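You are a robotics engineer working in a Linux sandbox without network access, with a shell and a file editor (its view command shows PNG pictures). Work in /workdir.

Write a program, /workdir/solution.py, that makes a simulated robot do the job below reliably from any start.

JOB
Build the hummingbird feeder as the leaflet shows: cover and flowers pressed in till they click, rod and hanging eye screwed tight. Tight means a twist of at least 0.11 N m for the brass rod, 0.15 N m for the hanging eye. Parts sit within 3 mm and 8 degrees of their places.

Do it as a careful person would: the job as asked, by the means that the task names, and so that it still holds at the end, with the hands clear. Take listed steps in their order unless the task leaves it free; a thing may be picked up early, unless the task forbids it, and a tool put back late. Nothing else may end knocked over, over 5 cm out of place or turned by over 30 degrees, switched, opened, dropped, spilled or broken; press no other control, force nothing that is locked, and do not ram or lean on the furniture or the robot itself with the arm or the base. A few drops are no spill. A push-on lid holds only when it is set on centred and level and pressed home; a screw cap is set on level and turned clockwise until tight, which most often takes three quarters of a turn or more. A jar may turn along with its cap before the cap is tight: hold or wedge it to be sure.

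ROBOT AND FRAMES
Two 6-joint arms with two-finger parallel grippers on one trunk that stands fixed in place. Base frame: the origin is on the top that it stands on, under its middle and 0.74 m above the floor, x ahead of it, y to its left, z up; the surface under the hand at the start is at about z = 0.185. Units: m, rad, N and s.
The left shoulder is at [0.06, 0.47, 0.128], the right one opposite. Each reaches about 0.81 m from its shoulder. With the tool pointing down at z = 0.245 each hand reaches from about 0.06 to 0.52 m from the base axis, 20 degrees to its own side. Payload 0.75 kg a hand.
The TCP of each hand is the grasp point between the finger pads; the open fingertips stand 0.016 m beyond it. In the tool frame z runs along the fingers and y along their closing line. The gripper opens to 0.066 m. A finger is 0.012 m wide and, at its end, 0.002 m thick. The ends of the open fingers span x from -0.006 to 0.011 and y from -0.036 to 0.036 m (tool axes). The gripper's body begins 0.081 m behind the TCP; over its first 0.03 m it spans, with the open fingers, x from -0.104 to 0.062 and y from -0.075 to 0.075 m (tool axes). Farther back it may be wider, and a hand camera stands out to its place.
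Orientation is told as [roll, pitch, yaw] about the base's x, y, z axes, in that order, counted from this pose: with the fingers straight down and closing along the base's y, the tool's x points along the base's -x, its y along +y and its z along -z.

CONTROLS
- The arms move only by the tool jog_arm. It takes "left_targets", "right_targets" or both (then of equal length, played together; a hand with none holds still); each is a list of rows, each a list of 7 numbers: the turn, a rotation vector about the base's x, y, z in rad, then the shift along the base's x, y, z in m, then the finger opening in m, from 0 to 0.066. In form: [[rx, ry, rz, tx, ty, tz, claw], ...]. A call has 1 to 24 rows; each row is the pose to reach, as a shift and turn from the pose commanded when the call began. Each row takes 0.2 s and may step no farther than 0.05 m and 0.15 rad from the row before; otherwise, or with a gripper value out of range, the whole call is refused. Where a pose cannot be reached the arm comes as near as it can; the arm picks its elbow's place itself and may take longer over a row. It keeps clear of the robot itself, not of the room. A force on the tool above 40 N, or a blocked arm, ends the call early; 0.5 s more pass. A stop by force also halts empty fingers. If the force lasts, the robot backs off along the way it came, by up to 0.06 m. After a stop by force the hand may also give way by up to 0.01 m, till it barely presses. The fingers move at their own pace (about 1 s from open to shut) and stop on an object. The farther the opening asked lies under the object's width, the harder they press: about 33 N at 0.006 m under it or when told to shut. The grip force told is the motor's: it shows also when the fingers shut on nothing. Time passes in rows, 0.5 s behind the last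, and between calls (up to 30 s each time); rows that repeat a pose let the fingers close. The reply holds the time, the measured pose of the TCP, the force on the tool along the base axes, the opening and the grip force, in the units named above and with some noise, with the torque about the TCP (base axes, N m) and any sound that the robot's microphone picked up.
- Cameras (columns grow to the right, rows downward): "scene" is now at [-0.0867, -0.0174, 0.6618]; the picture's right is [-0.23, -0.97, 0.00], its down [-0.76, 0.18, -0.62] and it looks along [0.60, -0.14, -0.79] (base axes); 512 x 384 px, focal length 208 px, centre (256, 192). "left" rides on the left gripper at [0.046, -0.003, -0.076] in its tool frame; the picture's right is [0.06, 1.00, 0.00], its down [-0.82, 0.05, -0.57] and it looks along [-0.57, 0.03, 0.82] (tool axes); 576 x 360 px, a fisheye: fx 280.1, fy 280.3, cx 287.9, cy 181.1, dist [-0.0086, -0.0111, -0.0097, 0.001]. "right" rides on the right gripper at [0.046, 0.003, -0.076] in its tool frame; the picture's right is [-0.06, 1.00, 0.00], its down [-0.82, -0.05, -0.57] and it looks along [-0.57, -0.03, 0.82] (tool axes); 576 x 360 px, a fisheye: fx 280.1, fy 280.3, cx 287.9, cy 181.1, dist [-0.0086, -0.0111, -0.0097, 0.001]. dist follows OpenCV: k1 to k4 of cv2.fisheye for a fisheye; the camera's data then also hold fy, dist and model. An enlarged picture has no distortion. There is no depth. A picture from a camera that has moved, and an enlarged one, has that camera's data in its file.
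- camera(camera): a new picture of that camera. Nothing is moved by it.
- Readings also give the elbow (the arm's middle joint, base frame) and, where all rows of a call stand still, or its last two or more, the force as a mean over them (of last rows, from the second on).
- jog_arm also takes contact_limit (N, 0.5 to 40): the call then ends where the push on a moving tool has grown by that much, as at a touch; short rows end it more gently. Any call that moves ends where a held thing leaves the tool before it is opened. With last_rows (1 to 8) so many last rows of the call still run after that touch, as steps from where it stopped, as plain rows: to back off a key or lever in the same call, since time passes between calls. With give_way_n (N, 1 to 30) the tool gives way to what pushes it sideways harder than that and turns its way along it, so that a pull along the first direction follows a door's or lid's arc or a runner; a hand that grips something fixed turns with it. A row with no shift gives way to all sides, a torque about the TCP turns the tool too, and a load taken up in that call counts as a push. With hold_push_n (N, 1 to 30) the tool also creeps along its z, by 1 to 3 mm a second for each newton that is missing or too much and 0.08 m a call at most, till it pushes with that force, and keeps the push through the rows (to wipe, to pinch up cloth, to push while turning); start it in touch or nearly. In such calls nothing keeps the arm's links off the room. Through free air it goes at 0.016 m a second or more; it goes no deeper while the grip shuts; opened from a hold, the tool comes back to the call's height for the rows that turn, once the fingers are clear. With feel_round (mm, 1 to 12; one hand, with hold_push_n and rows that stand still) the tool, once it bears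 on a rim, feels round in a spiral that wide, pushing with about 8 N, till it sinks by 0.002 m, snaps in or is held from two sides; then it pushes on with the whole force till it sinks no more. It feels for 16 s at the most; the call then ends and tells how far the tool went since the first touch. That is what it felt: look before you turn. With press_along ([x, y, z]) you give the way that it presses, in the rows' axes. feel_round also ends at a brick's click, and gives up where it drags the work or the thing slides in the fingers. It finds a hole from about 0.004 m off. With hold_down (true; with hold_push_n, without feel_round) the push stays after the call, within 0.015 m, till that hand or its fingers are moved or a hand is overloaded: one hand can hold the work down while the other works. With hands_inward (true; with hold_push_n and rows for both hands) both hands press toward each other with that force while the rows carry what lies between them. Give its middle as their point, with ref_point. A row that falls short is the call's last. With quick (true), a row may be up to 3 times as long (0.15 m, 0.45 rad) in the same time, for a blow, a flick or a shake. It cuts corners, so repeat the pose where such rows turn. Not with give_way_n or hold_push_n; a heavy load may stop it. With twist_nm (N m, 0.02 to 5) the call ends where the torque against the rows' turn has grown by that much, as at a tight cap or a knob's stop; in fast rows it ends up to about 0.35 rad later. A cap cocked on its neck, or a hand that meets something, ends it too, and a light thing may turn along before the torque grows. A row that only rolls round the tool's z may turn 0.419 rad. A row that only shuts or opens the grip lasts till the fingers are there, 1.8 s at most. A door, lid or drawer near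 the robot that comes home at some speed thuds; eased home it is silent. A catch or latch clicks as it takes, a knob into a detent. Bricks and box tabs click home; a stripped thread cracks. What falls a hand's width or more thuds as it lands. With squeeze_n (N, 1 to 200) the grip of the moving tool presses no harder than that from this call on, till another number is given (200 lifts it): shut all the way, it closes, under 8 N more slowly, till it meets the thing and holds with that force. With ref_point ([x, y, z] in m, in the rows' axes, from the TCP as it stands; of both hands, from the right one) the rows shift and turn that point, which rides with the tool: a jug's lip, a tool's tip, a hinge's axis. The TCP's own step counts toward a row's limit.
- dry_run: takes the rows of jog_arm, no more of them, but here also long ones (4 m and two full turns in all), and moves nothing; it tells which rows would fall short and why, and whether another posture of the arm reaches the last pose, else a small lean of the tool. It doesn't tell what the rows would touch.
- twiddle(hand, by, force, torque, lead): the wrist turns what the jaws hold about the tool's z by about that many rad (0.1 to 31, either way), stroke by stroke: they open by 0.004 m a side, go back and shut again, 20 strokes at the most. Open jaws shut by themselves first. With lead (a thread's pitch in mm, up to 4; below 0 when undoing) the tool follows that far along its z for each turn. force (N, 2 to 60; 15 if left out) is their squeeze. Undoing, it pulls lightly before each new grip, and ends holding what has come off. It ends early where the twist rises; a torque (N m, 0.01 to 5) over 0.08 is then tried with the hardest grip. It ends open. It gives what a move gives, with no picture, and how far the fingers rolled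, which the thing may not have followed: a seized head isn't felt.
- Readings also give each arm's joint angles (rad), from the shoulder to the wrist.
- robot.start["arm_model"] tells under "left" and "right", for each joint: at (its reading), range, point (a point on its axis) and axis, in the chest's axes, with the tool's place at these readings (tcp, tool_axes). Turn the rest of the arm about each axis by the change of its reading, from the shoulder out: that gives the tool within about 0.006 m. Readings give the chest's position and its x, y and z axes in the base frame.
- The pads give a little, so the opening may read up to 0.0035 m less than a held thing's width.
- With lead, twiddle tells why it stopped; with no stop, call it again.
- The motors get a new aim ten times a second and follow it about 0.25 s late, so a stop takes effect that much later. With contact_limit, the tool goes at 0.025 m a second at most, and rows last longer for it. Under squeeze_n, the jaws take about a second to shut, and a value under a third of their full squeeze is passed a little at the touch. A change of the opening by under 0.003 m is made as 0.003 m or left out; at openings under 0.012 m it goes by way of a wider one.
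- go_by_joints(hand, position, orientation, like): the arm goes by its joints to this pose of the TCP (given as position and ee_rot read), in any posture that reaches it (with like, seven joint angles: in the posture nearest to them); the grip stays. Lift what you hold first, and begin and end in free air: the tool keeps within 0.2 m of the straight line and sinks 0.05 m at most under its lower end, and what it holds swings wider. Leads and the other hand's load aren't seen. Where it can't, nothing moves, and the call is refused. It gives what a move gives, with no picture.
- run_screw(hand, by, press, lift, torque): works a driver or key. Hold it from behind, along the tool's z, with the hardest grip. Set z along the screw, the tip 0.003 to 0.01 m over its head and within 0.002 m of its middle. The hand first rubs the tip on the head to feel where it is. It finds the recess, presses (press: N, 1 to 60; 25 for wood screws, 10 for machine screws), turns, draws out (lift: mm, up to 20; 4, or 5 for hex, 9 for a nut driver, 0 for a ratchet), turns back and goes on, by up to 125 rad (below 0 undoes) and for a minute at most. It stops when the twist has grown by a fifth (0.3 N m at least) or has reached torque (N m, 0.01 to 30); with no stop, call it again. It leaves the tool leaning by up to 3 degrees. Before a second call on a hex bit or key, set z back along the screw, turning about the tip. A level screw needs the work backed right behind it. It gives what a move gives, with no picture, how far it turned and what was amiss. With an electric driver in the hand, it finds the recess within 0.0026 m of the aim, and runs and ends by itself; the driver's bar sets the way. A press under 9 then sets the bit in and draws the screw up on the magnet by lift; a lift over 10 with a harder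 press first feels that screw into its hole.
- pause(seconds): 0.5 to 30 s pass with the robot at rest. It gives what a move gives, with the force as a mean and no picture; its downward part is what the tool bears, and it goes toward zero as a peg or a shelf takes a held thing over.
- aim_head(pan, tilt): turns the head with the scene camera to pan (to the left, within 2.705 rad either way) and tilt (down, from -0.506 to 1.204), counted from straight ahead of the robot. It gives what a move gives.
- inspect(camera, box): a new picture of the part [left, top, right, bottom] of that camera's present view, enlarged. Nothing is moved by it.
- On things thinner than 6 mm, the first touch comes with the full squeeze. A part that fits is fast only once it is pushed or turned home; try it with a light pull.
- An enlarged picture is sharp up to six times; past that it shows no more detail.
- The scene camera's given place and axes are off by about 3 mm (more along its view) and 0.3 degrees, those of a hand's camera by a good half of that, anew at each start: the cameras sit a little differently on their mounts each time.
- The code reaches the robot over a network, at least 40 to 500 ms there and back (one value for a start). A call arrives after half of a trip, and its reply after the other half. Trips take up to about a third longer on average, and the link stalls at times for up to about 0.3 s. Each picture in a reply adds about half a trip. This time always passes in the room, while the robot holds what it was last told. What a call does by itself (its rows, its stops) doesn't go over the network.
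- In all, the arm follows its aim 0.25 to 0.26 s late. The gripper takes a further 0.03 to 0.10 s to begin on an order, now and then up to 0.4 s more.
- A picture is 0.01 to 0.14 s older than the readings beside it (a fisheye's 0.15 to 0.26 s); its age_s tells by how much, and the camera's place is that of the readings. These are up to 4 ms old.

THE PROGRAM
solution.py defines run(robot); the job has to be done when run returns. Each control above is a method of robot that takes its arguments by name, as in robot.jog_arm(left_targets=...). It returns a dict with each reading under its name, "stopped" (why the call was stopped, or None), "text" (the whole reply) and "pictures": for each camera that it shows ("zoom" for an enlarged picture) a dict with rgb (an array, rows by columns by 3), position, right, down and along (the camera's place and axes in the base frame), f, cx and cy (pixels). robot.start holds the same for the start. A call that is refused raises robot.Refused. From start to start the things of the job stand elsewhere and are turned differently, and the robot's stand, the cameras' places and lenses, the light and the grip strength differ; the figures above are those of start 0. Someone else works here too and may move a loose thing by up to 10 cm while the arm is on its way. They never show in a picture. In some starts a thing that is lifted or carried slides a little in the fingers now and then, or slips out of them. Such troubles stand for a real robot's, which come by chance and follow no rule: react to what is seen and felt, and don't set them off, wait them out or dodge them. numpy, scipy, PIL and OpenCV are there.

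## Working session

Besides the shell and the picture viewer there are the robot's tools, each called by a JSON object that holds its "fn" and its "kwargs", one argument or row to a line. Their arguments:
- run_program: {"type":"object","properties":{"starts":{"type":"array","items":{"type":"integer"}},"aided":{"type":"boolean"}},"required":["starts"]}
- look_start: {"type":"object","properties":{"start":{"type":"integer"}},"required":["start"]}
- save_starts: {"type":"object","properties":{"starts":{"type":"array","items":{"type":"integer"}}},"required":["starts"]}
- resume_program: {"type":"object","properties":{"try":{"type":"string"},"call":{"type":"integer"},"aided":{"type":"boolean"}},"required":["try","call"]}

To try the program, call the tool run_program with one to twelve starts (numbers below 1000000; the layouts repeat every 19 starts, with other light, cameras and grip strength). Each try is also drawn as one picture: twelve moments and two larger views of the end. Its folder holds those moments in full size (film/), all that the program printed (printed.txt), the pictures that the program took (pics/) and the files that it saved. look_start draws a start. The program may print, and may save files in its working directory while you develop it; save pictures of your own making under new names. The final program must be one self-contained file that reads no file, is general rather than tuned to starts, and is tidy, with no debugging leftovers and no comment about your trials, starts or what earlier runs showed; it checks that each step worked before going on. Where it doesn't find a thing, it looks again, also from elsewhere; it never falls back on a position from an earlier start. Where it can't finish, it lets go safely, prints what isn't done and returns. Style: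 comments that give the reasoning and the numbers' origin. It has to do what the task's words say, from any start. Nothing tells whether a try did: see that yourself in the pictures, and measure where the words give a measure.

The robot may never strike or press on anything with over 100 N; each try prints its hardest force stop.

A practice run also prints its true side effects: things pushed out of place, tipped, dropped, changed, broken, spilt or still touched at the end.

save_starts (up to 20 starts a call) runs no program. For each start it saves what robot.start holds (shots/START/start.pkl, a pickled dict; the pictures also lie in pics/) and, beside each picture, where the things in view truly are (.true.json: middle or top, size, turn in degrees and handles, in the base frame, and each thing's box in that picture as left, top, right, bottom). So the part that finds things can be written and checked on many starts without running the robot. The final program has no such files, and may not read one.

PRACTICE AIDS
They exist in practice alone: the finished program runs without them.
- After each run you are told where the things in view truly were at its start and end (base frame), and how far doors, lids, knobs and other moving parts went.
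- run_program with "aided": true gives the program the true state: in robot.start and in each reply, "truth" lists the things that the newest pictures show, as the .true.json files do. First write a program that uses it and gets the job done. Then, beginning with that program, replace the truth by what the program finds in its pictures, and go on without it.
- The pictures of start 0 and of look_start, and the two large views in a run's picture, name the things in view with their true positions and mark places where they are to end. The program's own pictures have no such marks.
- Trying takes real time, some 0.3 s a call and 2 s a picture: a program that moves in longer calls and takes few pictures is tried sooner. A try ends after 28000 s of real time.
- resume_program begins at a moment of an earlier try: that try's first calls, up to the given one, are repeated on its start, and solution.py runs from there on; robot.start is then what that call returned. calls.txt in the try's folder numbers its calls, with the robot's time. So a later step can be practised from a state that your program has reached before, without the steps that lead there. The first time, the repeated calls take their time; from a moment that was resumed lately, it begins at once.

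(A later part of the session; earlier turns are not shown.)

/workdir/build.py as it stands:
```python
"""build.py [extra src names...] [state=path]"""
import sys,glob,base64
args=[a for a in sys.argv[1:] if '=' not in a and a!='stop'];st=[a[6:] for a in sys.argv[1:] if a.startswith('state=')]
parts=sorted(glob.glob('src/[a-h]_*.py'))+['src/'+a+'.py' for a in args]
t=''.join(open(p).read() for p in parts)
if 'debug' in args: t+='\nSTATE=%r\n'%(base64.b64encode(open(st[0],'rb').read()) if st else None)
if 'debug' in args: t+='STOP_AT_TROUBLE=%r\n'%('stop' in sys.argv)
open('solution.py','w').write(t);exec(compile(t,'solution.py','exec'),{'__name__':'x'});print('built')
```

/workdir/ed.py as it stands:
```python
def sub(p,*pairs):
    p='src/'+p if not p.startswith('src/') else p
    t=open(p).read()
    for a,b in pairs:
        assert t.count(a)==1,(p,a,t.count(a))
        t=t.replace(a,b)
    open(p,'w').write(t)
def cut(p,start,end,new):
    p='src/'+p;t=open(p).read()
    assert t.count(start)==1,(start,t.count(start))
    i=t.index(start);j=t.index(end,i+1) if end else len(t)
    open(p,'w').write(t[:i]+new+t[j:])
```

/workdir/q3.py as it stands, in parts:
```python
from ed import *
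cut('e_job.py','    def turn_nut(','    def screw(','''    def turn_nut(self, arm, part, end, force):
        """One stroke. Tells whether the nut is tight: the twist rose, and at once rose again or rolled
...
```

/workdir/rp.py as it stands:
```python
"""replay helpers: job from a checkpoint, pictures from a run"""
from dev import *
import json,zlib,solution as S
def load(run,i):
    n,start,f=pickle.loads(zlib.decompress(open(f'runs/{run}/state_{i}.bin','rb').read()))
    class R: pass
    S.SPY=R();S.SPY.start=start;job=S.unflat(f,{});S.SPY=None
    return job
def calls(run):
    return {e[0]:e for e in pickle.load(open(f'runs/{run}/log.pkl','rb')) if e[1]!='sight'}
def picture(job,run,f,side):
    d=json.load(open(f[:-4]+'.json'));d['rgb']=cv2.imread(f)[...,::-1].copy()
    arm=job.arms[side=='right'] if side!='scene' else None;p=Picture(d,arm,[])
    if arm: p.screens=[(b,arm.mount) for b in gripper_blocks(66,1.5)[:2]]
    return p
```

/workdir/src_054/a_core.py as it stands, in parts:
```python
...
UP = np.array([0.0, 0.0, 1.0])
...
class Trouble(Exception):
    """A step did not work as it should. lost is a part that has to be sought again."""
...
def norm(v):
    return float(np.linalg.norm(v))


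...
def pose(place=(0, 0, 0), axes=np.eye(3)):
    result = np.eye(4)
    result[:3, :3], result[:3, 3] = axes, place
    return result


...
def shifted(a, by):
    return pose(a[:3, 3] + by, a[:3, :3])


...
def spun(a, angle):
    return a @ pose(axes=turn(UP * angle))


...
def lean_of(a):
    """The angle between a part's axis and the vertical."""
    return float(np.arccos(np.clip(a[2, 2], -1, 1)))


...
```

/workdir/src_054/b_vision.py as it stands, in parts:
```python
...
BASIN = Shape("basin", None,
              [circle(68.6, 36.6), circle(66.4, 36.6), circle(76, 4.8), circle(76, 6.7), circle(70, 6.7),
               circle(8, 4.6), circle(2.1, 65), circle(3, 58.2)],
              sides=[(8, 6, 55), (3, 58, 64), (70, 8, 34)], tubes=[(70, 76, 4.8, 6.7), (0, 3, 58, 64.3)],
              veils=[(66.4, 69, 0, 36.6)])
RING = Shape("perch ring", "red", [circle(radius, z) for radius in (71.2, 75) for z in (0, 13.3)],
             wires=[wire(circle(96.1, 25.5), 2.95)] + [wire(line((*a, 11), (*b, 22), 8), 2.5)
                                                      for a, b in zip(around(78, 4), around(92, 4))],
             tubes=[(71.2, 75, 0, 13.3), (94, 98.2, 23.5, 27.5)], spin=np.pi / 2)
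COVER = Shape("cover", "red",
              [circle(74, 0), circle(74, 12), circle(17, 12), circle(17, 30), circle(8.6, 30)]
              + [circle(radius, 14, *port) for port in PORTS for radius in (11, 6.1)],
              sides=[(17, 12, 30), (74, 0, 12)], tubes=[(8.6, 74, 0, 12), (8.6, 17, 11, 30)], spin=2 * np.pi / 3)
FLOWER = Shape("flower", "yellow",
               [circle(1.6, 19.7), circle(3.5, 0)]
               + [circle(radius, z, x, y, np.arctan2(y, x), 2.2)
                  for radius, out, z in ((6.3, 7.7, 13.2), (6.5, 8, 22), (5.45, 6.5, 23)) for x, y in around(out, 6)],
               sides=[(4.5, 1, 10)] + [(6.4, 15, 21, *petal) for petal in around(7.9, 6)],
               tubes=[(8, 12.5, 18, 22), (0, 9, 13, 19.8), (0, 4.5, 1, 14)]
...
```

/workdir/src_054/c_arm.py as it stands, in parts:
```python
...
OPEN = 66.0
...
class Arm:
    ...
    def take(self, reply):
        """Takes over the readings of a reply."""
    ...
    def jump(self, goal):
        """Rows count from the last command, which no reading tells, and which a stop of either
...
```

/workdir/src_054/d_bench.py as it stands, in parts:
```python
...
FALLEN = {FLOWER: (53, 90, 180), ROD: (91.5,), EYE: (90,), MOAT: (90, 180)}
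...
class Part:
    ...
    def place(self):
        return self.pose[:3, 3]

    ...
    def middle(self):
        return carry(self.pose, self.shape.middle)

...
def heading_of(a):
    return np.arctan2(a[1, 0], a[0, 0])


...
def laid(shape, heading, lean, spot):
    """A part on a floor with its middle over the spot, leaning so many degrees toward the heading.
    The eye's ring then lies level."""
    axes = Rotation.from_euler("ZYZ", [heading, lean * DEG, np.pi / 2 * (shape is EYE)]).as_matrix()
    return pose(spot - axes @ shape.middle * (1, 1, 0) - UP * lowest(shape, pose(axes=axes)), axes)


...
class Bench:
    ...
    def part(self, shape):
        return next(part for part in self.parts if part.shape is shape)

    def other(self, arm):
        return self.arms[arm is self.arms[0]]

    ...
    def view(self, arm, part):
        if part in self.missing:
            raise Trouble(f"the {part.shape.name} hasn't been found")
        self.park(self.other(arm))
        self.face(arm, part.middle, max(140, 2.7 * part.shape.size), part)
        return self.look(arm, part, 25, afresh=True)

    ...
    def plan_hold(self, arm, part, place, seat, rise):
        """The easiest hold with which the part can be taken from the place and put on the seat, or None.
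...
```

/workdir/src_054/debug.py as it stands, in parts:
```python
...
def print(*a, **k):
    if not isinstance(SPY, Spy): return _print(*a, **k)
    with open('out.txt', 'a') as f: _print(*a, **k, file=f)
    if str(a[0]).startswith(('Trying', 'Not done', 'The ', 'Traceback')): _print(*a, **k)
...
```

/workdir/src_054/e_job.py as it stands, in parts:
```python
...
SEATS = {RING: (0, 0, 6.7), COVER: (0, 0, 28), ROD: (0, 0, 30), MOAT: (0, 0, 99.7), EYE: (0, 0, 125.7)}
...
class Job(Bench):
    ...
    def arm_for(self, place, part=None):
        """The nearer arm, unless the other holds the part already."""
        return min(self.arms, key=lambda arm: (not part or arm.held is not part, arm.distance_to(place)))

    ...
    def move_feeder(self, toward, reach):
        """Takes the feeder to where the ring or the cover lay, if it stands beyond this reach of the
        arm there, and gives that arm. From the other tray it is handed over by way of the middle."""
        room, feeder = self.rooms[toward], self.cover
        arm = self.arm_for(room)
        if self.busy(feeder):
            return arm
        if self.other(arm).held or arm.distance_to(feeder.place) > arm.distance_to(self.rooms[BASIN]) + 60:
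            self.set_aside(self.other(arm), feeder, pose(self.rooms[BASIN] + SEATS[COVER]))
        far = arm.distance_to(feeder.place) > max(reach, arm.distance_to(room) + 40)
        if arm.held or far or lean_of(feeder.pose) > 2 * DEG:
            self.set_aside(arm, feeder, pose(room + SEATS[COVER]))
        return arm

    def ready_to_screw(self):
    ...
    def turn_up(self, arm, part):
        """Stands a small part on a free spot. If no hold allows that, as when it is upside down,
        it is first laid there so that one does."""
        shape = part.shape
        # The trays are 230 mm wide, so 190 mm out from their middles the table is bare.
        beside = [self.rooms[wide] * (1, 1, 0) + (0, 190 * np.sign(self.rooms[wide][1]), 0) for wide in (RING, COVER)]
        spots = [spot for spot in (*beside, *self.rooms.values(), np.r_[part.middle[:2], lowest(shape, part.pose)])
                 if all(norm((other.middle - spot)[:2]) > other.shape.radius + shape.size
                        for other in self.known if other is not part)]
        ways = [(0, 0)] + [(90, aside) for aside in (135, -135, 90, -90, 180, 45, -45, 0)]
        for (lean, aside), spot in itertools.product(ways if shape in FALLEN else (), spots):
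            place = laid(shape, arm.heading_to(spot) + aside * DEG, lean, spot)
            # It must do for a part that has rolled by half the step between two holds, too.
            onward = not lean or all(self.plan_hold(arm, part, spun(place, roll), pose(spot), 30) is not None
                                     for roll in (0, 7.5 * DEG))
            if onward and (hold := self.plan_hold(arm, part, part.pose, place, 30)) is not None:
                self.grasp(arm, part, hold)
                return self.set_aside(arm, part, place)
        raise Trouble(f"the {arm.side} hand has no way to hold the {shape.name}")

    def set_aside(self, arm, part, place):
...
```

View /workdir/tmp/a.png

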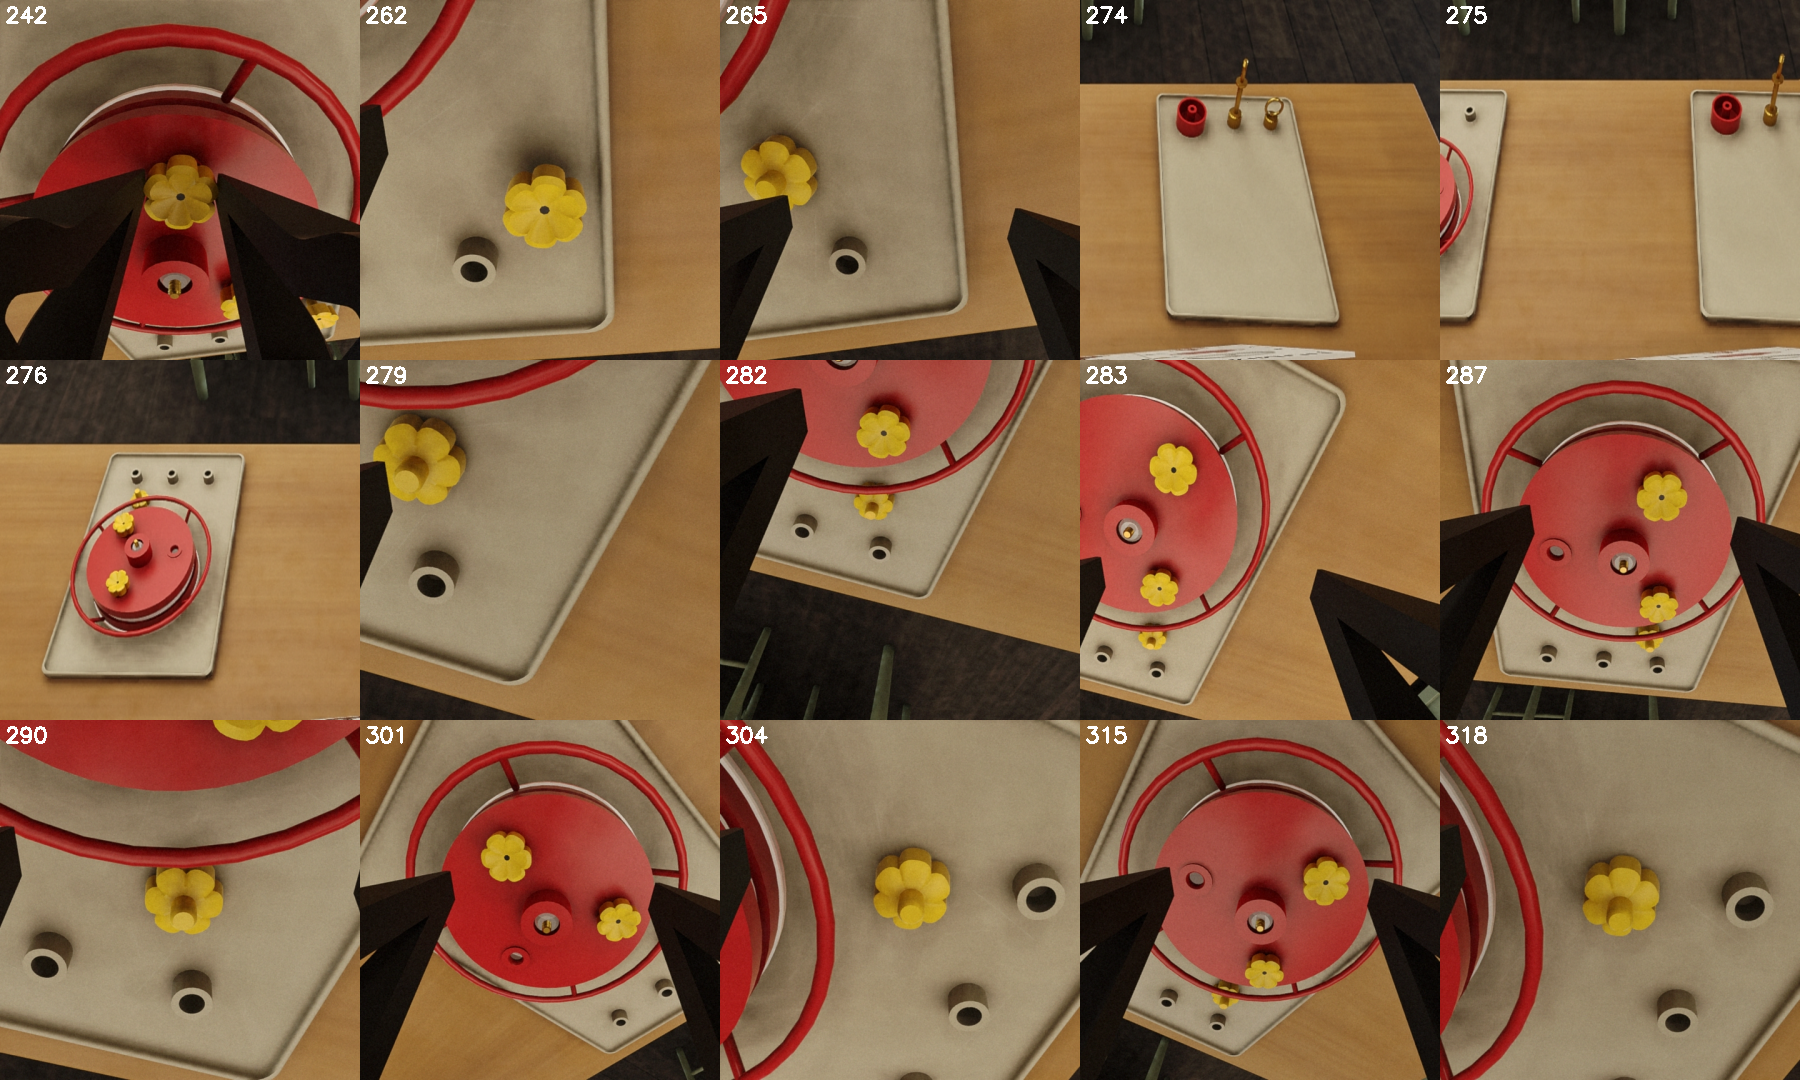

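```bash
cd /workdir && python3 build.py debug full >/dev/null && ls runs | grep -E "^04[2-7]|^051" | tr '\n' ' '; cat > q4.py <<'EOF'
from rp import *
import time
job=load('044_start26',5)
print([(p.shape.name,p.place.round(),bool(p.base)) for p in job.parts]); print({k.name:v.round() for k,v in job.rooms.items()}, [a.shoulder for a in job.arms])
class Done(Exception): pass
def grasp(arm,part,hold): print('  hold tilt',round(np.degrees(np.arccos(-(part.pose@hold)[2,2]))))
def set_aside(arm,part,place): print('  place',place[:3,3].round(),'lean',round(np.degrees(lean_of(place))))
job.grasp=grasp;job.set_aside=set_aside
fl=[p for p in job.parts if p.shape is S.FLOWER and not p.base][0]
for feeder in (job.cover.place.copy(),job.rooms[S.BASIN]+(0,0,28)):
    job.cover.pose=pose(feeder,job.cover.pose[:3,:3])
    fl.pose=S.laid(S.FLOWER,0.3,180,np.array([562,346,5.]))
    t=time.time()
    try: job.turn_up(job.arms[0],fl)
    except S.Trouble as e: print(e)
    print(feeder.round(),'%.0fs'%(time.time()-t))
EOF
python3 q4.py
```

```text
042_start28 042_start3 042_start5 042_start6 043_start5 044_start23 044_start26 044_start27 044_start29 044_start30 044_start32 045_start20 045_start22 045_start23 045_start31 045_start33 045_start34 045_start37 045_start47 046_start24 046_start25 046_start34 046_start39 046_start42 046_start43 047_start24 051_start114 051_start133 051_start137 051_start141 051_start142 051_start144 051_start145 051_start146 051_start147 051_start148 051_start151 051_start156 [('basin', array([442., 296.,  11.]), True), ('perch ring', array([442., 296.,  18.]), True), ('cover', array([442., 296.,  39.]), False), ('flower', array([396., 312.,  43.]), True), ('flower', array([478., 327.,  43.]), True), ('flower', array([570., 393.,   8.]), False), ('brass rod', array([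 608., -241.,   -4.]), False), ('moat cup', array([ 607., -168.,   -6.]), False), ('hanging eye', array([ 605., -301.,   -4.]), False)]
{'perch ring': array([ 429., -226.,    3.]), 'cover': array([440., 304.,  11.]), 'basin': array([486.,   0.,   3.])} [array([ 60. , 470. , 127.9]), array([  60. , -470. ,  127.9])]
the left hand has no way to hold the flower
[442. 296.  39.] 20s
  hold tilt 38
  place [444. 293.  25.] lean 90
[486.   0.  31.] 7s
```

```bash
cd /workdir && cat > q5.py <<'EOF'
from ed import *
sub('e_job.py',
("""            self.set_aside(self.other(arm), feeder, pose(self.rooms[BASIN] + SEATS[COVER]))
""","""            self.stand_feeder(self.other(arm), self.rooms[BASIN])
"""),
("""            self.set_aside(arm, feeder, pose(room + SEATS[COVER]))
        return arm
""","""            self.stand_feeder(arm, room)
        return arm

    def strays(self, room, gap=0):
        \"\"\"The loose small parts that the feeder would land on there, or that lie fallen within a gap of it.\"\"\"
        return [part for part in self.known if part.shape in FALLEN and not part.base
                and norm((part.middle - room)[:2]) - RING.radius
                < (part.shape.size + gap if lean_of(part.pose) > 0.1 else part.shape.radius + 3)]

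    def stand_feeder(self, arm, room):
        \"\"\"Strays are stood elsewhere first. For a fallen one, the tilted hand needs about 100 mm.\"\"\"
        for _ in range(6):
            if arm.held or not self.strays(room, 100):
                return self.set_aside(arm, self.cover, pose(room + SEATS[COVER]))
            part = self.strays(room, 100)[0]
            self.view(self.arm_for(part.place), part)
            if part in self.strays(room, 100):
                self.turn_up(self.arm_for(part.place), part)
        raise Trouble("there is no room for the feeder")

    def make_way(self, part):
        \"\"\"If the feeder may be what keeps the hands from a small part, it changes between tray and middle.\"\"\"
        tray = self.rooms[COVER if part.shape is FLOWER else RING]
        room = max(tray, self.rooms[BASIN], key=lambda room: norm(room - self.cover.place))
        if part in self.strays(self.cover.place, 100) and not self.strays(room):
            self.set_aside(self.arm_for(tray), self.cover, pose(room + SEATS[COVER]))
"""),
("""                return self.set_aside(arm, part, place)
        raise Trouble(""","""                return self.set_aside(arm, part, place)
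        self.make_way(part)
        raise Trouble("""),
)
EOF
python3 q5.py && python3 build.py debug full && cat > q6.py <<'EOF'
from rp import *
import time
print([(s.name,round(s.radius,1),round(s.size,1)) for s in (S.RING,S.FLOWER,S.ROD,S.MOAT,S.EYE)])
for run in ('051_start147','051_start137','051_start142','051_start151','051_start141'):
  for i in (7,8,9):
    job=load(run,i);arm=job.arms[1];t=time.time()
    seat=pose(job.rooms[S.BASIN]+S.SEATS[S.COVER])
    hold=job.plan_hold(arm,job.cover,job.cover.pose,seat,30)
    print(run,i,None if hold is None else round(np.degrees(np.arccos(-(job.cover.pose@hold)[2,2]))),'%.0fs'%(time.time()-t),job.cover.place.round(),seat[:3,3].round())
import glob
for f in sorted(glob.glob('runs/0[45]*/state_3.bin')):
    try: job=load(f.split('/')[1],3)
    except Exception as e: continue
    print(f.split('/')[1],[round(min(norm((p.middle-job.rooms[w])[:2])-S.RING.radius-p.shape.radius for p in job.known if p.shape in S.FALLEN and not p.base)) for w in (S.COVER,S.BASIN,S.RING)],end='; ')
EOF
python3 q6.py
```

```text
built
[('perch ring', np.float64(99.0), np.float64(99.7)), ('flower', np.float64(14.5), np.float64(17.9)), ('brass rod', np.float64(10.8), np.float64(52.6)), ('moat cup', np.float64(24.0), np.float64(27.3)), ('hanging eye', np.float64(13.2), np.float64(24.0))]
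051_start147 7 45 1s [ 428. -290.   35.] [399.  -2.  26.]
051_start147 8 38 0s [ 437. -291.   37.] [399.  -2.  26.]
051_start147 9 45 1s [ 428. -293.   36.] [399.  -2.  26.]
051_start137 7 45 1s [  17. -211.   35.] [173.   6.  28.]
051_start137 8 37 1s [  16. -212.   35.] [173.   6.  28.]
051_start137 9 45 1s [  17. -211.   36.] [173.   6.  28.]
051_start142 7 45 1s [ 404. -251.   35.] [394.  26.  28.]
051_start142 8 38 1s [ 404. -252.   35.] [394.  26.  28.]
051_start142 9 45 1s [ 400. -252.   35.] [394.  26.  28.]
051_start151 7 45 1s [ 416. -222.   33.] [396.  54.  31.]
051_start151 8 37 0s [ 412. -220.   31.] [396.  54.  31.]
051_start151 9 45 1s [ 414. -222.   32.] [396.  54.  31.]
051_start141 7 45 1s [ 419. -268.   32.] [400. -19.  25.]
051_start141 8 37 0s [ 419. -268.   32.] [400. -19.  25.]
051_start141 9 45 1s [ 418. -266.   32.] [400. -19.  25.]Traceback (most recent call last):
  File "/workdir/q6.py", line 14, in <module>
    print(f.split('/')[1],[round(min(norm((p.middle-job.rooms[w])[:2])-S.RING.radius-p.shape.radius for p in job.known if p.shape in S.FALLEN and not p.base)) for w in (S.COVER,S.BASIN,S.RING)],end='; ')
                                 ~~~^^^^^^^^^^^^^^^^^^^^^^^^^^^^^^^^^^^^^^^^^^^^^^^^^^^^^^^^^^^^^^^^^^^^^^^^^^^^^^^^^^^^^^^^^^^^^^^^^^^^^^^^^^^^^^^^^^^^^^^^^
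  File "/workdir/q6.py", line 14, in <genexpr>
    print(f.split('/')[1],[round(min(norm((p.middle-job.rooms[w])[:2])-S.RING.radius-p.shape.radius for p in job.known if p.shape in S.FALLEN and not p.base)) for w in (S.COVER,S.BASIN,S.RING)],end='; ')
                                                    ~~~~~~~~~^^^
KeyError: <solution.Shape object at 0x7fab132b1a90>
```

```bash
cd /workdir && cat > q6.py <<'EOF'
from rp import *
import glob
for f in sorted(glob.glob('runs/0[45]*/state_3.bin')):
    try:
        job=load(f.split('/')[1],3)
        print(f.split('/')[1],int(f.split('/')[1].split('start')[1])%19,[round(min(norm((p.middle-job.rooms[w])[:2])-S.RING.radius-p.shape.radius for p in job.known if p.shape in S.FALLEN and not p.base)) for w in (S.COVER,S.BASIN,S.RING)],end='; ')
    except Exception as e: continue
EOF
python3 q6.py
```

```text
042_start28 9 [39, 164, 54]; 042_start3 3 [43, 154, 64]; 042_start5 5 [52, 146, 62]; 042_start6 6 [43, 150, 56]; 044_start23 4 [45, 30, 54]; 044_start26 7 [43, 85, 64]; 044_start27 8 [45, 151, 57]; 044_start29 10 [45, 123, 56]; 044_start30 11 [53, 167, 65]; 044_start32 13 [9, 148, 56]; 045_start20 1 [-2, 130, 52]; 045_start22 3 [41, 145, 54]; 045_start23 4 [45, 30, 53]; 045_start31 12 [13, 97, 46]; 045_start33 14 [7, 151, 58]; 045_start34 15 [50, 146, 54]; 045_start37 18 [31, 150, 67]; 045_start47 9 [38, 152, 59]; 046_start24 5 [46, 136, 58]; 046_start25 6 [42, 141, 59]; 046_start34 15 [50, 142, 52]; 046_start39 1 [-4, 129, 52]; 046_start42 4 [52, 35, 58]; 046_start43 5 [54, 145, 64]; 051_start114 0 [41, 134, 60]; 051_start133 0 [43, 121, 60]; 051_start137 4 [48, 39, 54]; 051_start141 8 [48, 147, 58]; 051_start142 9 [45, 159, 52]; 051_start144 11 [48, 167, 64]; 051_start145 12 [22, 151, 67]; 051_start146 13 [11, 144, 52]; 051_start147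 14 [6, 146, 57]; 051_start148 15 [33, 131, 51]; 051_start151 18 [35, 149, 63]; 051_start156 4 [54, 32, 57]; 
```

{"fn": "run_program", "kwargs": {
  "starts": [197],
  "aided": true
}}

```text
start 197: the program ran to its end; ended at 967 s after 595 calls; force stops 0; side effects: none; picture: runs/055_start197/film.png
truly, at the start (base frame, m): nectar basin middle [0.499, 0.063, 0.033], turned -95.0 degrees; perch ring middle [0.429, -0.225, 0.02], turned 88.0 degrees; ant moat cup middle [0.597, -0.172, 0.018], turned 88.0 degrees; feeder cover middle [0.445, 0.304, 0.02], turned 89.0 degrees; flower port middle [0.604, 0.243, 0.019], turned 89.0 degrees; flower port middle [0.605, 0.303, 0.019], turned 89.0 degrees; flower port middle [0.574, 0.394, 0.017], turned -104.0 degrees; brass rod middle [0.597, -0.244, 0.057], turned 88.0 degrees; hanging eye middle [0.595, -0.304, 0.029], turned 88.0 degrees; breakfast plate middle [0.255, -0.73, 0.196], turned -180.0 degrees; berry bowl middle [0.295, -0.935, 0.208], turned -180.0 degrees; flower tray middle [0.485, 0.304, 0.009], turned 89.0 degrees; feeder leaflet middle [0.18, 0.003, 0.133], turned 94.0 degrees
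truly, at the end (base frame, m): nectar basin middle [0.423, -0.231, 0.038], turned -138.0 degrees; perch ring middle [0.422, -0.23, 0.026], turned 35.0 degrees; ant moat cup middle [0.422, -0.23, 0.146], turned 86.0 degrees; feeder cover middle [0.423, -0.231, 0.048], turned 58.0 degrees; flower port middle [0.463, -0.256, 0.049], turned 17.0 degrees; flower port middle [0.424, -0.183, 0.049], turned 10.0 degrees; flower port middle [0.38, -0.253, 0.049], turned 156.0 degrees; brass rod middle [0.423, -0.231, 0.115], turned 79.0 degrees; hanging eye middle [0.423, -0.231, 0.183], turned 11.0 degrees; breakfast plate middle [0.255, -0.73, 0.196], turned -180.0 degrees; flower tray middle [0.485, 0.304, 0.009], turned 89.0 degrees; perch tray middle [0.478, -0.228, 0.007], turned 88.0 degrees
The feeder is built.
```

```bash
cd /workdir && cat > src/t10.py <<'EOF'

# practice only: go on from the end state of a failed plain try
_test = test
def test(job):
    for arm in job.arms:
        arm.take(SPY.r.start); arm.command, arm.in_step, arm.opening, arm.held = arm.joints, False, OPEN, None
    job.cover.pose = spun(pose((444, 303, 38)), np.radians(130) if 0 else heading_of(job.cover.pose))
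    flower = [p for p in job.parts if p.shape is FLOWER and not p.base][0]
    flower.pose = laid(FLOWER, 0.3, 180, np.array([560, 343, 8.]))
    SPY.n = 342
    job.attempt = 0
    for arm in job.arms: arm.jump(shifted(arm.tool, UP * 5))
    job.view(job.arms[0], job.cover)
    print([(p.shape.name, p.place.round()) for p in job.parts])
    _test(job)
EOF
python3 build.py debug full t10 state=runs/055_start197/state_5.bin; python3 - <<'EOF'
from rp import *
job=load('055_start197',5)
print([(p.shape.name,p.place.round(),bool(p.base)) for p in job.parts]); print({k.name:v.round() for k,v in job.rooms.items()},np.degrees(S.heading_of(job.cover.pose)),job.done)
EOF
```

```text
built
[('basin', array([412.,  54.,   1.]), True), ('perch ring', array([412.,  54.,   8.]), True), ('cover', array([412.,  54.,  29.]), False), ('flower', array([570., 393.,  10.]), False), ('flower', array([381.,  90.,  34.]), True), ('flower', array([460.,  63.,  34.]), True), ('brass rod', array([ 600., -245.,   -3.]), False), ('moat cup', array([ 600., -172.,   -5.]), False), ('hanging eye', array([ 594., -304.,   -1.]), False)]
{'perch ring': array([ 427., -226.,    5.]), 'cover': array([442., 302.,   8.]), 'basin': array([410.,  55.,   1.])} 10.774351074085414 6
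```

```bash
cd /workdir && sed -i 's/np.radians(130) if 0 else heading_of(job.cover.pose)/np.radians(39.8)/' src/t10.py && python3 build.py debug full t10 state=runs/055_start197/state_5.bin
```

```text
built
```

{"fn": "resume_program", "kwargs": {
  "try": "054_start197",
  "call": 342,
  "aided": true
}}

```text
start 197: the program ran to its end; ended at 1755 s after 562 calls; force stops 0; side effects: none; picture: runs/056_start197/film.png
truly, at the start (base frame, m): nectar basin middle [0.499, 0.063, 0.033], turned -95.0 degrees; perch ring middle [0.429, -0.225, 0.02], turned 88.0 degrees; ant moat cup middle [0.597, -0.172, 0.018], turned 88.0 degrees; feeder cover middle [0.445, 0.304, 0.02], turned 89.0 degrees; flower port middle [0.604, 0.243, 0.019], turned 89.0 degrees; flower port middle [0.605, 0.303, 0.019], turned 89.0 degrees; flower port middle [0.574, 0.394, 0.017], turned -104.0 degrees; brass rod middle [0.597, -0.244, 0.057], turned 88.0 degrees; hanging eye middle [0.595, -0.304, 0.029], turned 88.0 degrees; breakfast plate middle [0.255, -0.73, 0.196], turned -180.0 degrees; berry bowl middle [0.295, -0.935, 0.208], turned -180.0 degrees; flower tray middle [0.485, 0.304, 0.009], turned 89.0 degrees; feeder leaflet middle [0.18, 0.003, 0.133], turned 94.0 degrees
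truly, at the end (base frame, m): nectar basin middle [0.432, -0.227, 0.038], turned -138.0 degrees; perch ring middle [0.432, -0.227, 0.026], turned 31.0 degrees; ant moat cup middle [0.432, -0.227, 0.146], turned 87.0 degrees; feeder cover middle [0.432, -0.227, 0.048], turned 60.0 degrees; flower port middle [0.473, -0.252, 0.049], turned 21.0 degrees; flower port middle [0.432, -0.179, 0.049], turned -1.0 degrees; flower port middle [0.39, -0.251, 0.049], turned 39.0 degrees; brass rod middle [0.432, -0.227, 0.115], turned 89.0 degrees; hanging eye middle [0.432, -0.227, 0.183], turned 16.0 degrees; breakfast plate middle [0.255, -0.73, 0.196], turned -180.0 degrees; flower tray middle [0.485, 0.304, 0.009], turned 89.0 degrees; perch tray middle [0.479, -0.228, 0.007], turned 88.0 degrees
Trying to press in a flower: the left hand has no way to hold the flower.
Trying to press in a flower: the fingers didn't shut on the flower.
Trying to press in a flower: the fingers didn't shut on the flower.
Trying to press in a flower: the fingers didn't shut on the flower.
The feeder is built.
```

```bash
cd /workdir && sed -n '1,/== 6/p' runs/056_start197/out.txt | cut -c1-200
```

```text
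 [347] sight_of cover by left m0.73 s0.96 at [442.6 304.3  36.2] moved [-1.4  1.3 -1.8] [-0.1 -0.1  0.1]
[('basin', array([443., 304.,   8.])), ('perch ring', array([443., 304.,  15.])), ('cover', array([443., 304.,  36.])), ('flower', array([560., 343.,  31.])), ('flower', array([398., 321.,  41.])), ('
## 6 press in a flower call 347 t 705.9
 [350] sight_of flower by left m0.86 s0.82 at [556.9 343.2  32.3] moved [-3.1  0.2  1.3] [ 0.1 -0.7 26.1]
 [353] sight_of cover by left m0.74 s0.97 at [442.8 303.6  37. ] moved [ 0.2 -0.7  0.8] [-0.1 -0.1  0. ]
 [356] sight_of cover by left m0.72 s0.86 at [442.3 303.6  35. ] moved [-0.5  0.  -2. ] [-0.  -0.1 -0.1]
   359 aim l tilt0 [442.8 303.6  69.2] [-0.2  0.1] F [11. -5.  1.] Tz -0.02 roll -0.318 w 50.0 | 446 307 6 y-68.0 t0
   360 aim l tilt0 [442.9 304.   69. ] [-0.2  0.2] F [-1.  1.  4.] Tz 0.0 roll -0.317 w 50.0 | 446 307 6 y-68.0 t0
 [363] sight_of cover by left m0.64 s0.52 at [441.4 303.5  59.1] moved [-0.2 -0.9 -0.1] [-0.  -0.1 -0.1]
 [363] sight_of cover by left m0.64 s0.52 at [441.4 303.5  59.1] moved [-0.2 -0.9 -0.1] [-0.  -0.1 -0.1]
   363 grasp l tilt1 [442.6 304.5  93.2] [-0.8  0.5] F [  1.  -1. -13.] Tz 0.04 roll -0.318 w 32.4 | 445 306 57 y130.0 t1
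 [366] sight_of cover by left m0.63 s0.52 at [410.3  54.6  54.1] moved [-0. -0.  0.] [0.1 0.  0.2]
 [366] sight_of cover by left m0.63 s0.51 at [410.3  54.6  54.1] moved [-0.  0.  0.] [0.  0.  0.2]
 [371] sight_of cover by left m0.68 s0.75 at [409.8  55.4  29.1] moved [ 0.5 -0.1  1. ] [-0.  -0.   0.1]
Trying to press in a flower: the left hand has no way to hold the flower.
!! recover None call 371
## 6 press in a flower call 378 t 788.3
 [381] sight_of cover by left m0.76 s0.95 at [411.1  54.6  29.5] moved [ 1.3 -0.8  0.4] [-0.1 -0.1  0.1]
 [384] sight_of flower by left m0.90 s1.00 at [557.4 343.4  31.7] moved [ 0.6  0.2 -0.6] [-0.2  0.   0. ]
 [387] sight_of flower by left m0.89 s0.99 at [560.2 345.4  31.7] moved [2.7 2.  0.1] [-0.5  0.3 -0.2]
   389 aim l tilt38 [558.2 353.5  29. ] [  8.3 -34.3] F [2. 0. 6.] Tz -0.3 roll -1.352 w 43.5 | 415 58 0 y-98.0 t0
   390 aim l tilt38 [558.1 353.5  28.3] [  8.2 -34.3] F [-5.  0.  4.] Tz -0.14 roll -1.352 w 43.5 | 415 58 0 y-98.0 t0
Trying to press in a flower: the fingers didn't shut on the flower.
!! recover flower call 391
 [404] sight_of flower by left m0.93 s1.00 at [560.6 332.8  30.5] moved [  0.4 -12.6  -1.3] [ -0.2  -0.  -13.5]
## 6 press in a flower call 404 t 846.5
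 [407] sight_of cover by left m0.75 s0.96 at [411.1  56.3  28.4] moved [-0.   1.7 -1. ] [-0.   0.1 -0. ]
 [410] sight_of flower by left m0.88 s1.00 at [560.8 332.9  30.4] moved [ 0.3  0.1 -0.1] [ 0.1 -0.1  0.4]
 [413] sight_of flower by left m0.94 s1.00 at [563.1 332.   31.4] moved [ 2.3 -0.9  1. ] [0.3 0.2 0.1]
   416 aim l tilt38 [563.8 340.8  28.4] [  0.6 -34.9] F [ 2.  1. -1.] Tz -0.14 roll -1.275 w 43.0 | 415 58 0 y-98.0 t0
   421 aim l tilt38 [563.5 340.9  26.4] [  0.3 -34.9] F [10. -0. -1.] Tz 0.04 roll -1.279 w 43.0 | 415 58 0 y-98.0 t0
   [422] jog_arm stopped in row 3 (left hand): the held thing left the tool; the commanded pose i 
Trying to press in a flower: the fingers didn't shut on the flower.
!! recover flower call 422
 [435] sight_of flower by left m0.88 s1.00 at [564.3 325.3  30.5] moved [ 1.2 -6.7 -0.9] [  0.7  -0.4 -12.5]
## 6 press in a flower call 435 t 908.8
 [438] sight_of cover by left m0.75 s0.96 at [409.6  54.4  28.9] moved [-1.5 -1.9  0.5] [ 0.2 -0.1 -0.1]
 [441] sight_of flower by left m0.88 s1.00 at [564.3 325.2  30.8] moved [ 0.  -0.1  0.3] [ 0.1 -0.1  0.3]
 [444] sight_of flower by left m0.93 s1.00 at [566.3 329.1  31. ] moved [2.  3.9 0.2] [-1.1  0.1 -0.5]
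   446 aim l tilt46 [567.9 338.6  26. ] [ -8.3 -40.1] F [4. 1. 6.] Tz -0.32 roll -1.106 w 42.7 | 415 58 0 y-98.0 t0
Trying to press in a flower: the fingers didn't shut on the flower.
!! recover flower call 447
 [460] sight_of flower by left m0.90 s1.00 at [565.6 324.1  30.7] moved [-0.7 -5.  -0.3] [-0.2  0.4  0.2]
## 6 press in a flower call 460 t 967.6
 [463] sight_of cover by left m0.76 s0.93 at [412.3  57.1  28.4] moved [ 2.7  2.8 -0.5] [0.  0.  0.1]
 [466] sight_of flower by left m0.93 s1.00 at [565.6 324.4  31.5] moved [-0.   0.3  0.8] [ 0.1  0.1 -0.3]
 [469] sight_of flower by left m0.90 s1.00 at [564.  321.   29.1] moved [-1.6 -3.4 -2.5] [ 1.4 -0.1  0. ]
   473 aim l tilt45 [561.6 311.8  25. ] [ 8.9 39.9] F [-8.  6. -1.] Tz -0.03 roll 1.091 w 43.5 | 415 58 0 y-98.0 t0
 [476] sight_of flower by left m0.83 s0.79 at [564.3 318.8  59.7] moved [-1.6  0.   0.7] [0.2 0.4 0.2]
   476 grasp l tilt45 [563.4 309.6  55.1] [ 9.  39.4] F [ 0.  0. -8.] Tz -0.28 roll 1.143 w 26.3
 [481] sight_of flower by left m0.84 s0.79 at [445.6 288.3  48.1] moved [ 0.1 -0.1  0. ] [ 0.6 -0.5  0.4]
 [487] sight_of flower by left m0.85 s1.00 at [449.2 289.9  18. ] moved [ 2.9 -0.6  1. ] [-2.5 12.2  1.4]
 [490] sight_of flower by left m0.84 s1.00 at [447.3 294.1  21.2] moved [-1.9  4.2  3.2] [ 1.   0.1 -0.4]
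 [493] sight_of flower by left m0.71 s1.00 at [450.5 294.8  21.4] moved [3.3 0.8 0.2] [-0.6  0.8 -0.3]
   496 aim l tilt42 [441.4 320.7  32. ] [  8.3 -37.7] F [-9.  0. -1.] Tz 0.31 roll -1.297 w 43.0 | 415 58 0 y-98.0 t0
   500 aim l tilt42 [441.7 321.2  31.2] [  8.1 -37.7] F [-9. -1. -2.] Tz 0.11 roll -1.317 w 43.0 | 415 58 0 y-98.0 t0
 [503] sight_of flower by left m0.81 s0.80 at [452.5 294.5  50.4] moved [ 0.3  1.4 -1. ] [-0.4  2.4 -0.4]
   503 grasp l tilt42 [443.2 319.4  61.2] [  8.1 -37.8] F [  1.  -0. -11.] Tz 0.33 roll -1.430 w 26.7
 [506] sight_of flower by left m0.82 s0.79 at [442.2 489.2  26.8] moved [ 0.1 -0.2  0.2] [ 0.1  0.4 -0.9]
 [511] sight_of flower by left m0.79 s1.00 at [441.3 489.4   0.3] moved [ 0.  -1.9  1.3] [ 0.5 -0.1  1.1]
 [515] sight_of flower by left m0.88 s1.00 at [437.2 493.8   5.5] moved [-4.1  4.4  5.2] [ 0.1  0.1 -0.1]
 [518] sight_of flower by left m0.86 s1.00 at [437.  493.    4.1] moved [-0.3 -0.8 -1.4] [-0.1  0.2  0.1]
   520 aim l tilt7 [437.2 492.6  33.3] [7.1 1.8] F [1. 0. 8.] Tz 0.02 roll -0.236 w 42.7 | 415 58 0 y-98.0 t0
 [523] sight_of flower by left m0.87 s0.85 at [438.9 492.1  32.2] moved [ 1.3 -0.8  0.2] [1.6 0.2 0.6]
   523 grasp l tilt7 [437.9 492.4  61.3] [6.9 1.8] F [  1.   0. -10.] Tz -0.04 roll -0.228 w 27.3
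 [526] sight_of flower by left m0.83 s0.83 at [399.2  10.4  63.8] moved [-0.1 -0.7  0.1] [-1.5  0.3 -1.6]
 [526] sight_of cover by left m0.91 s0.25 at [410.5  56.6  28.7] moved [-1.7 -0.6  0.3] [-0.1 -0.  -0.1]
   528 aim l tilt9 [396.5  12.2  93.6] [ 1.3 -9.1] F [ 1. -3.  0.] Tz 0.0 roll 0.321 w 27.3 | 415 58 0 y-98.0 t0
   529 bring l tilt7 [394.7  14.7  65.4] [-0.6 -6.7] F [-15.  20.  -3.] Tz 0.05 roll 0.323 w 27.3 | 416 58 0 y-98.0 t0
 [531] sight_of flower by left m0.86 s0.83 at [394.8  11.6  35.1] moved [ 0.1 -0.1 -0. ] [-0.1 -0.2 -0.2]
   531 insert l tilt7 [396.6  13.5  64. ] [-0.5 -6.9] F [-15.  19.  -2.] Tz 0.01 roll 0.325 w 27.3 | 416 58 0 y-98.0 t0
   535 aim l tilt7 [397.1   7.7  84.6] [-0.1 -7.1] F [ 0.  0. -0.] Tz 0.0 roll 0.310 w 0.0 | 416 58 0 y-98.0 t0
   [541] jog_arm  ['heard: snap']
   541 press l tilt6 [396.    8.   69.4] [-1.1 -5.8] F [  8. -12.  23.] Tz -0.06 roll 0.310 w 0.0 | 416 58 -0 y-98.0 t0
== 6 at call 543
```

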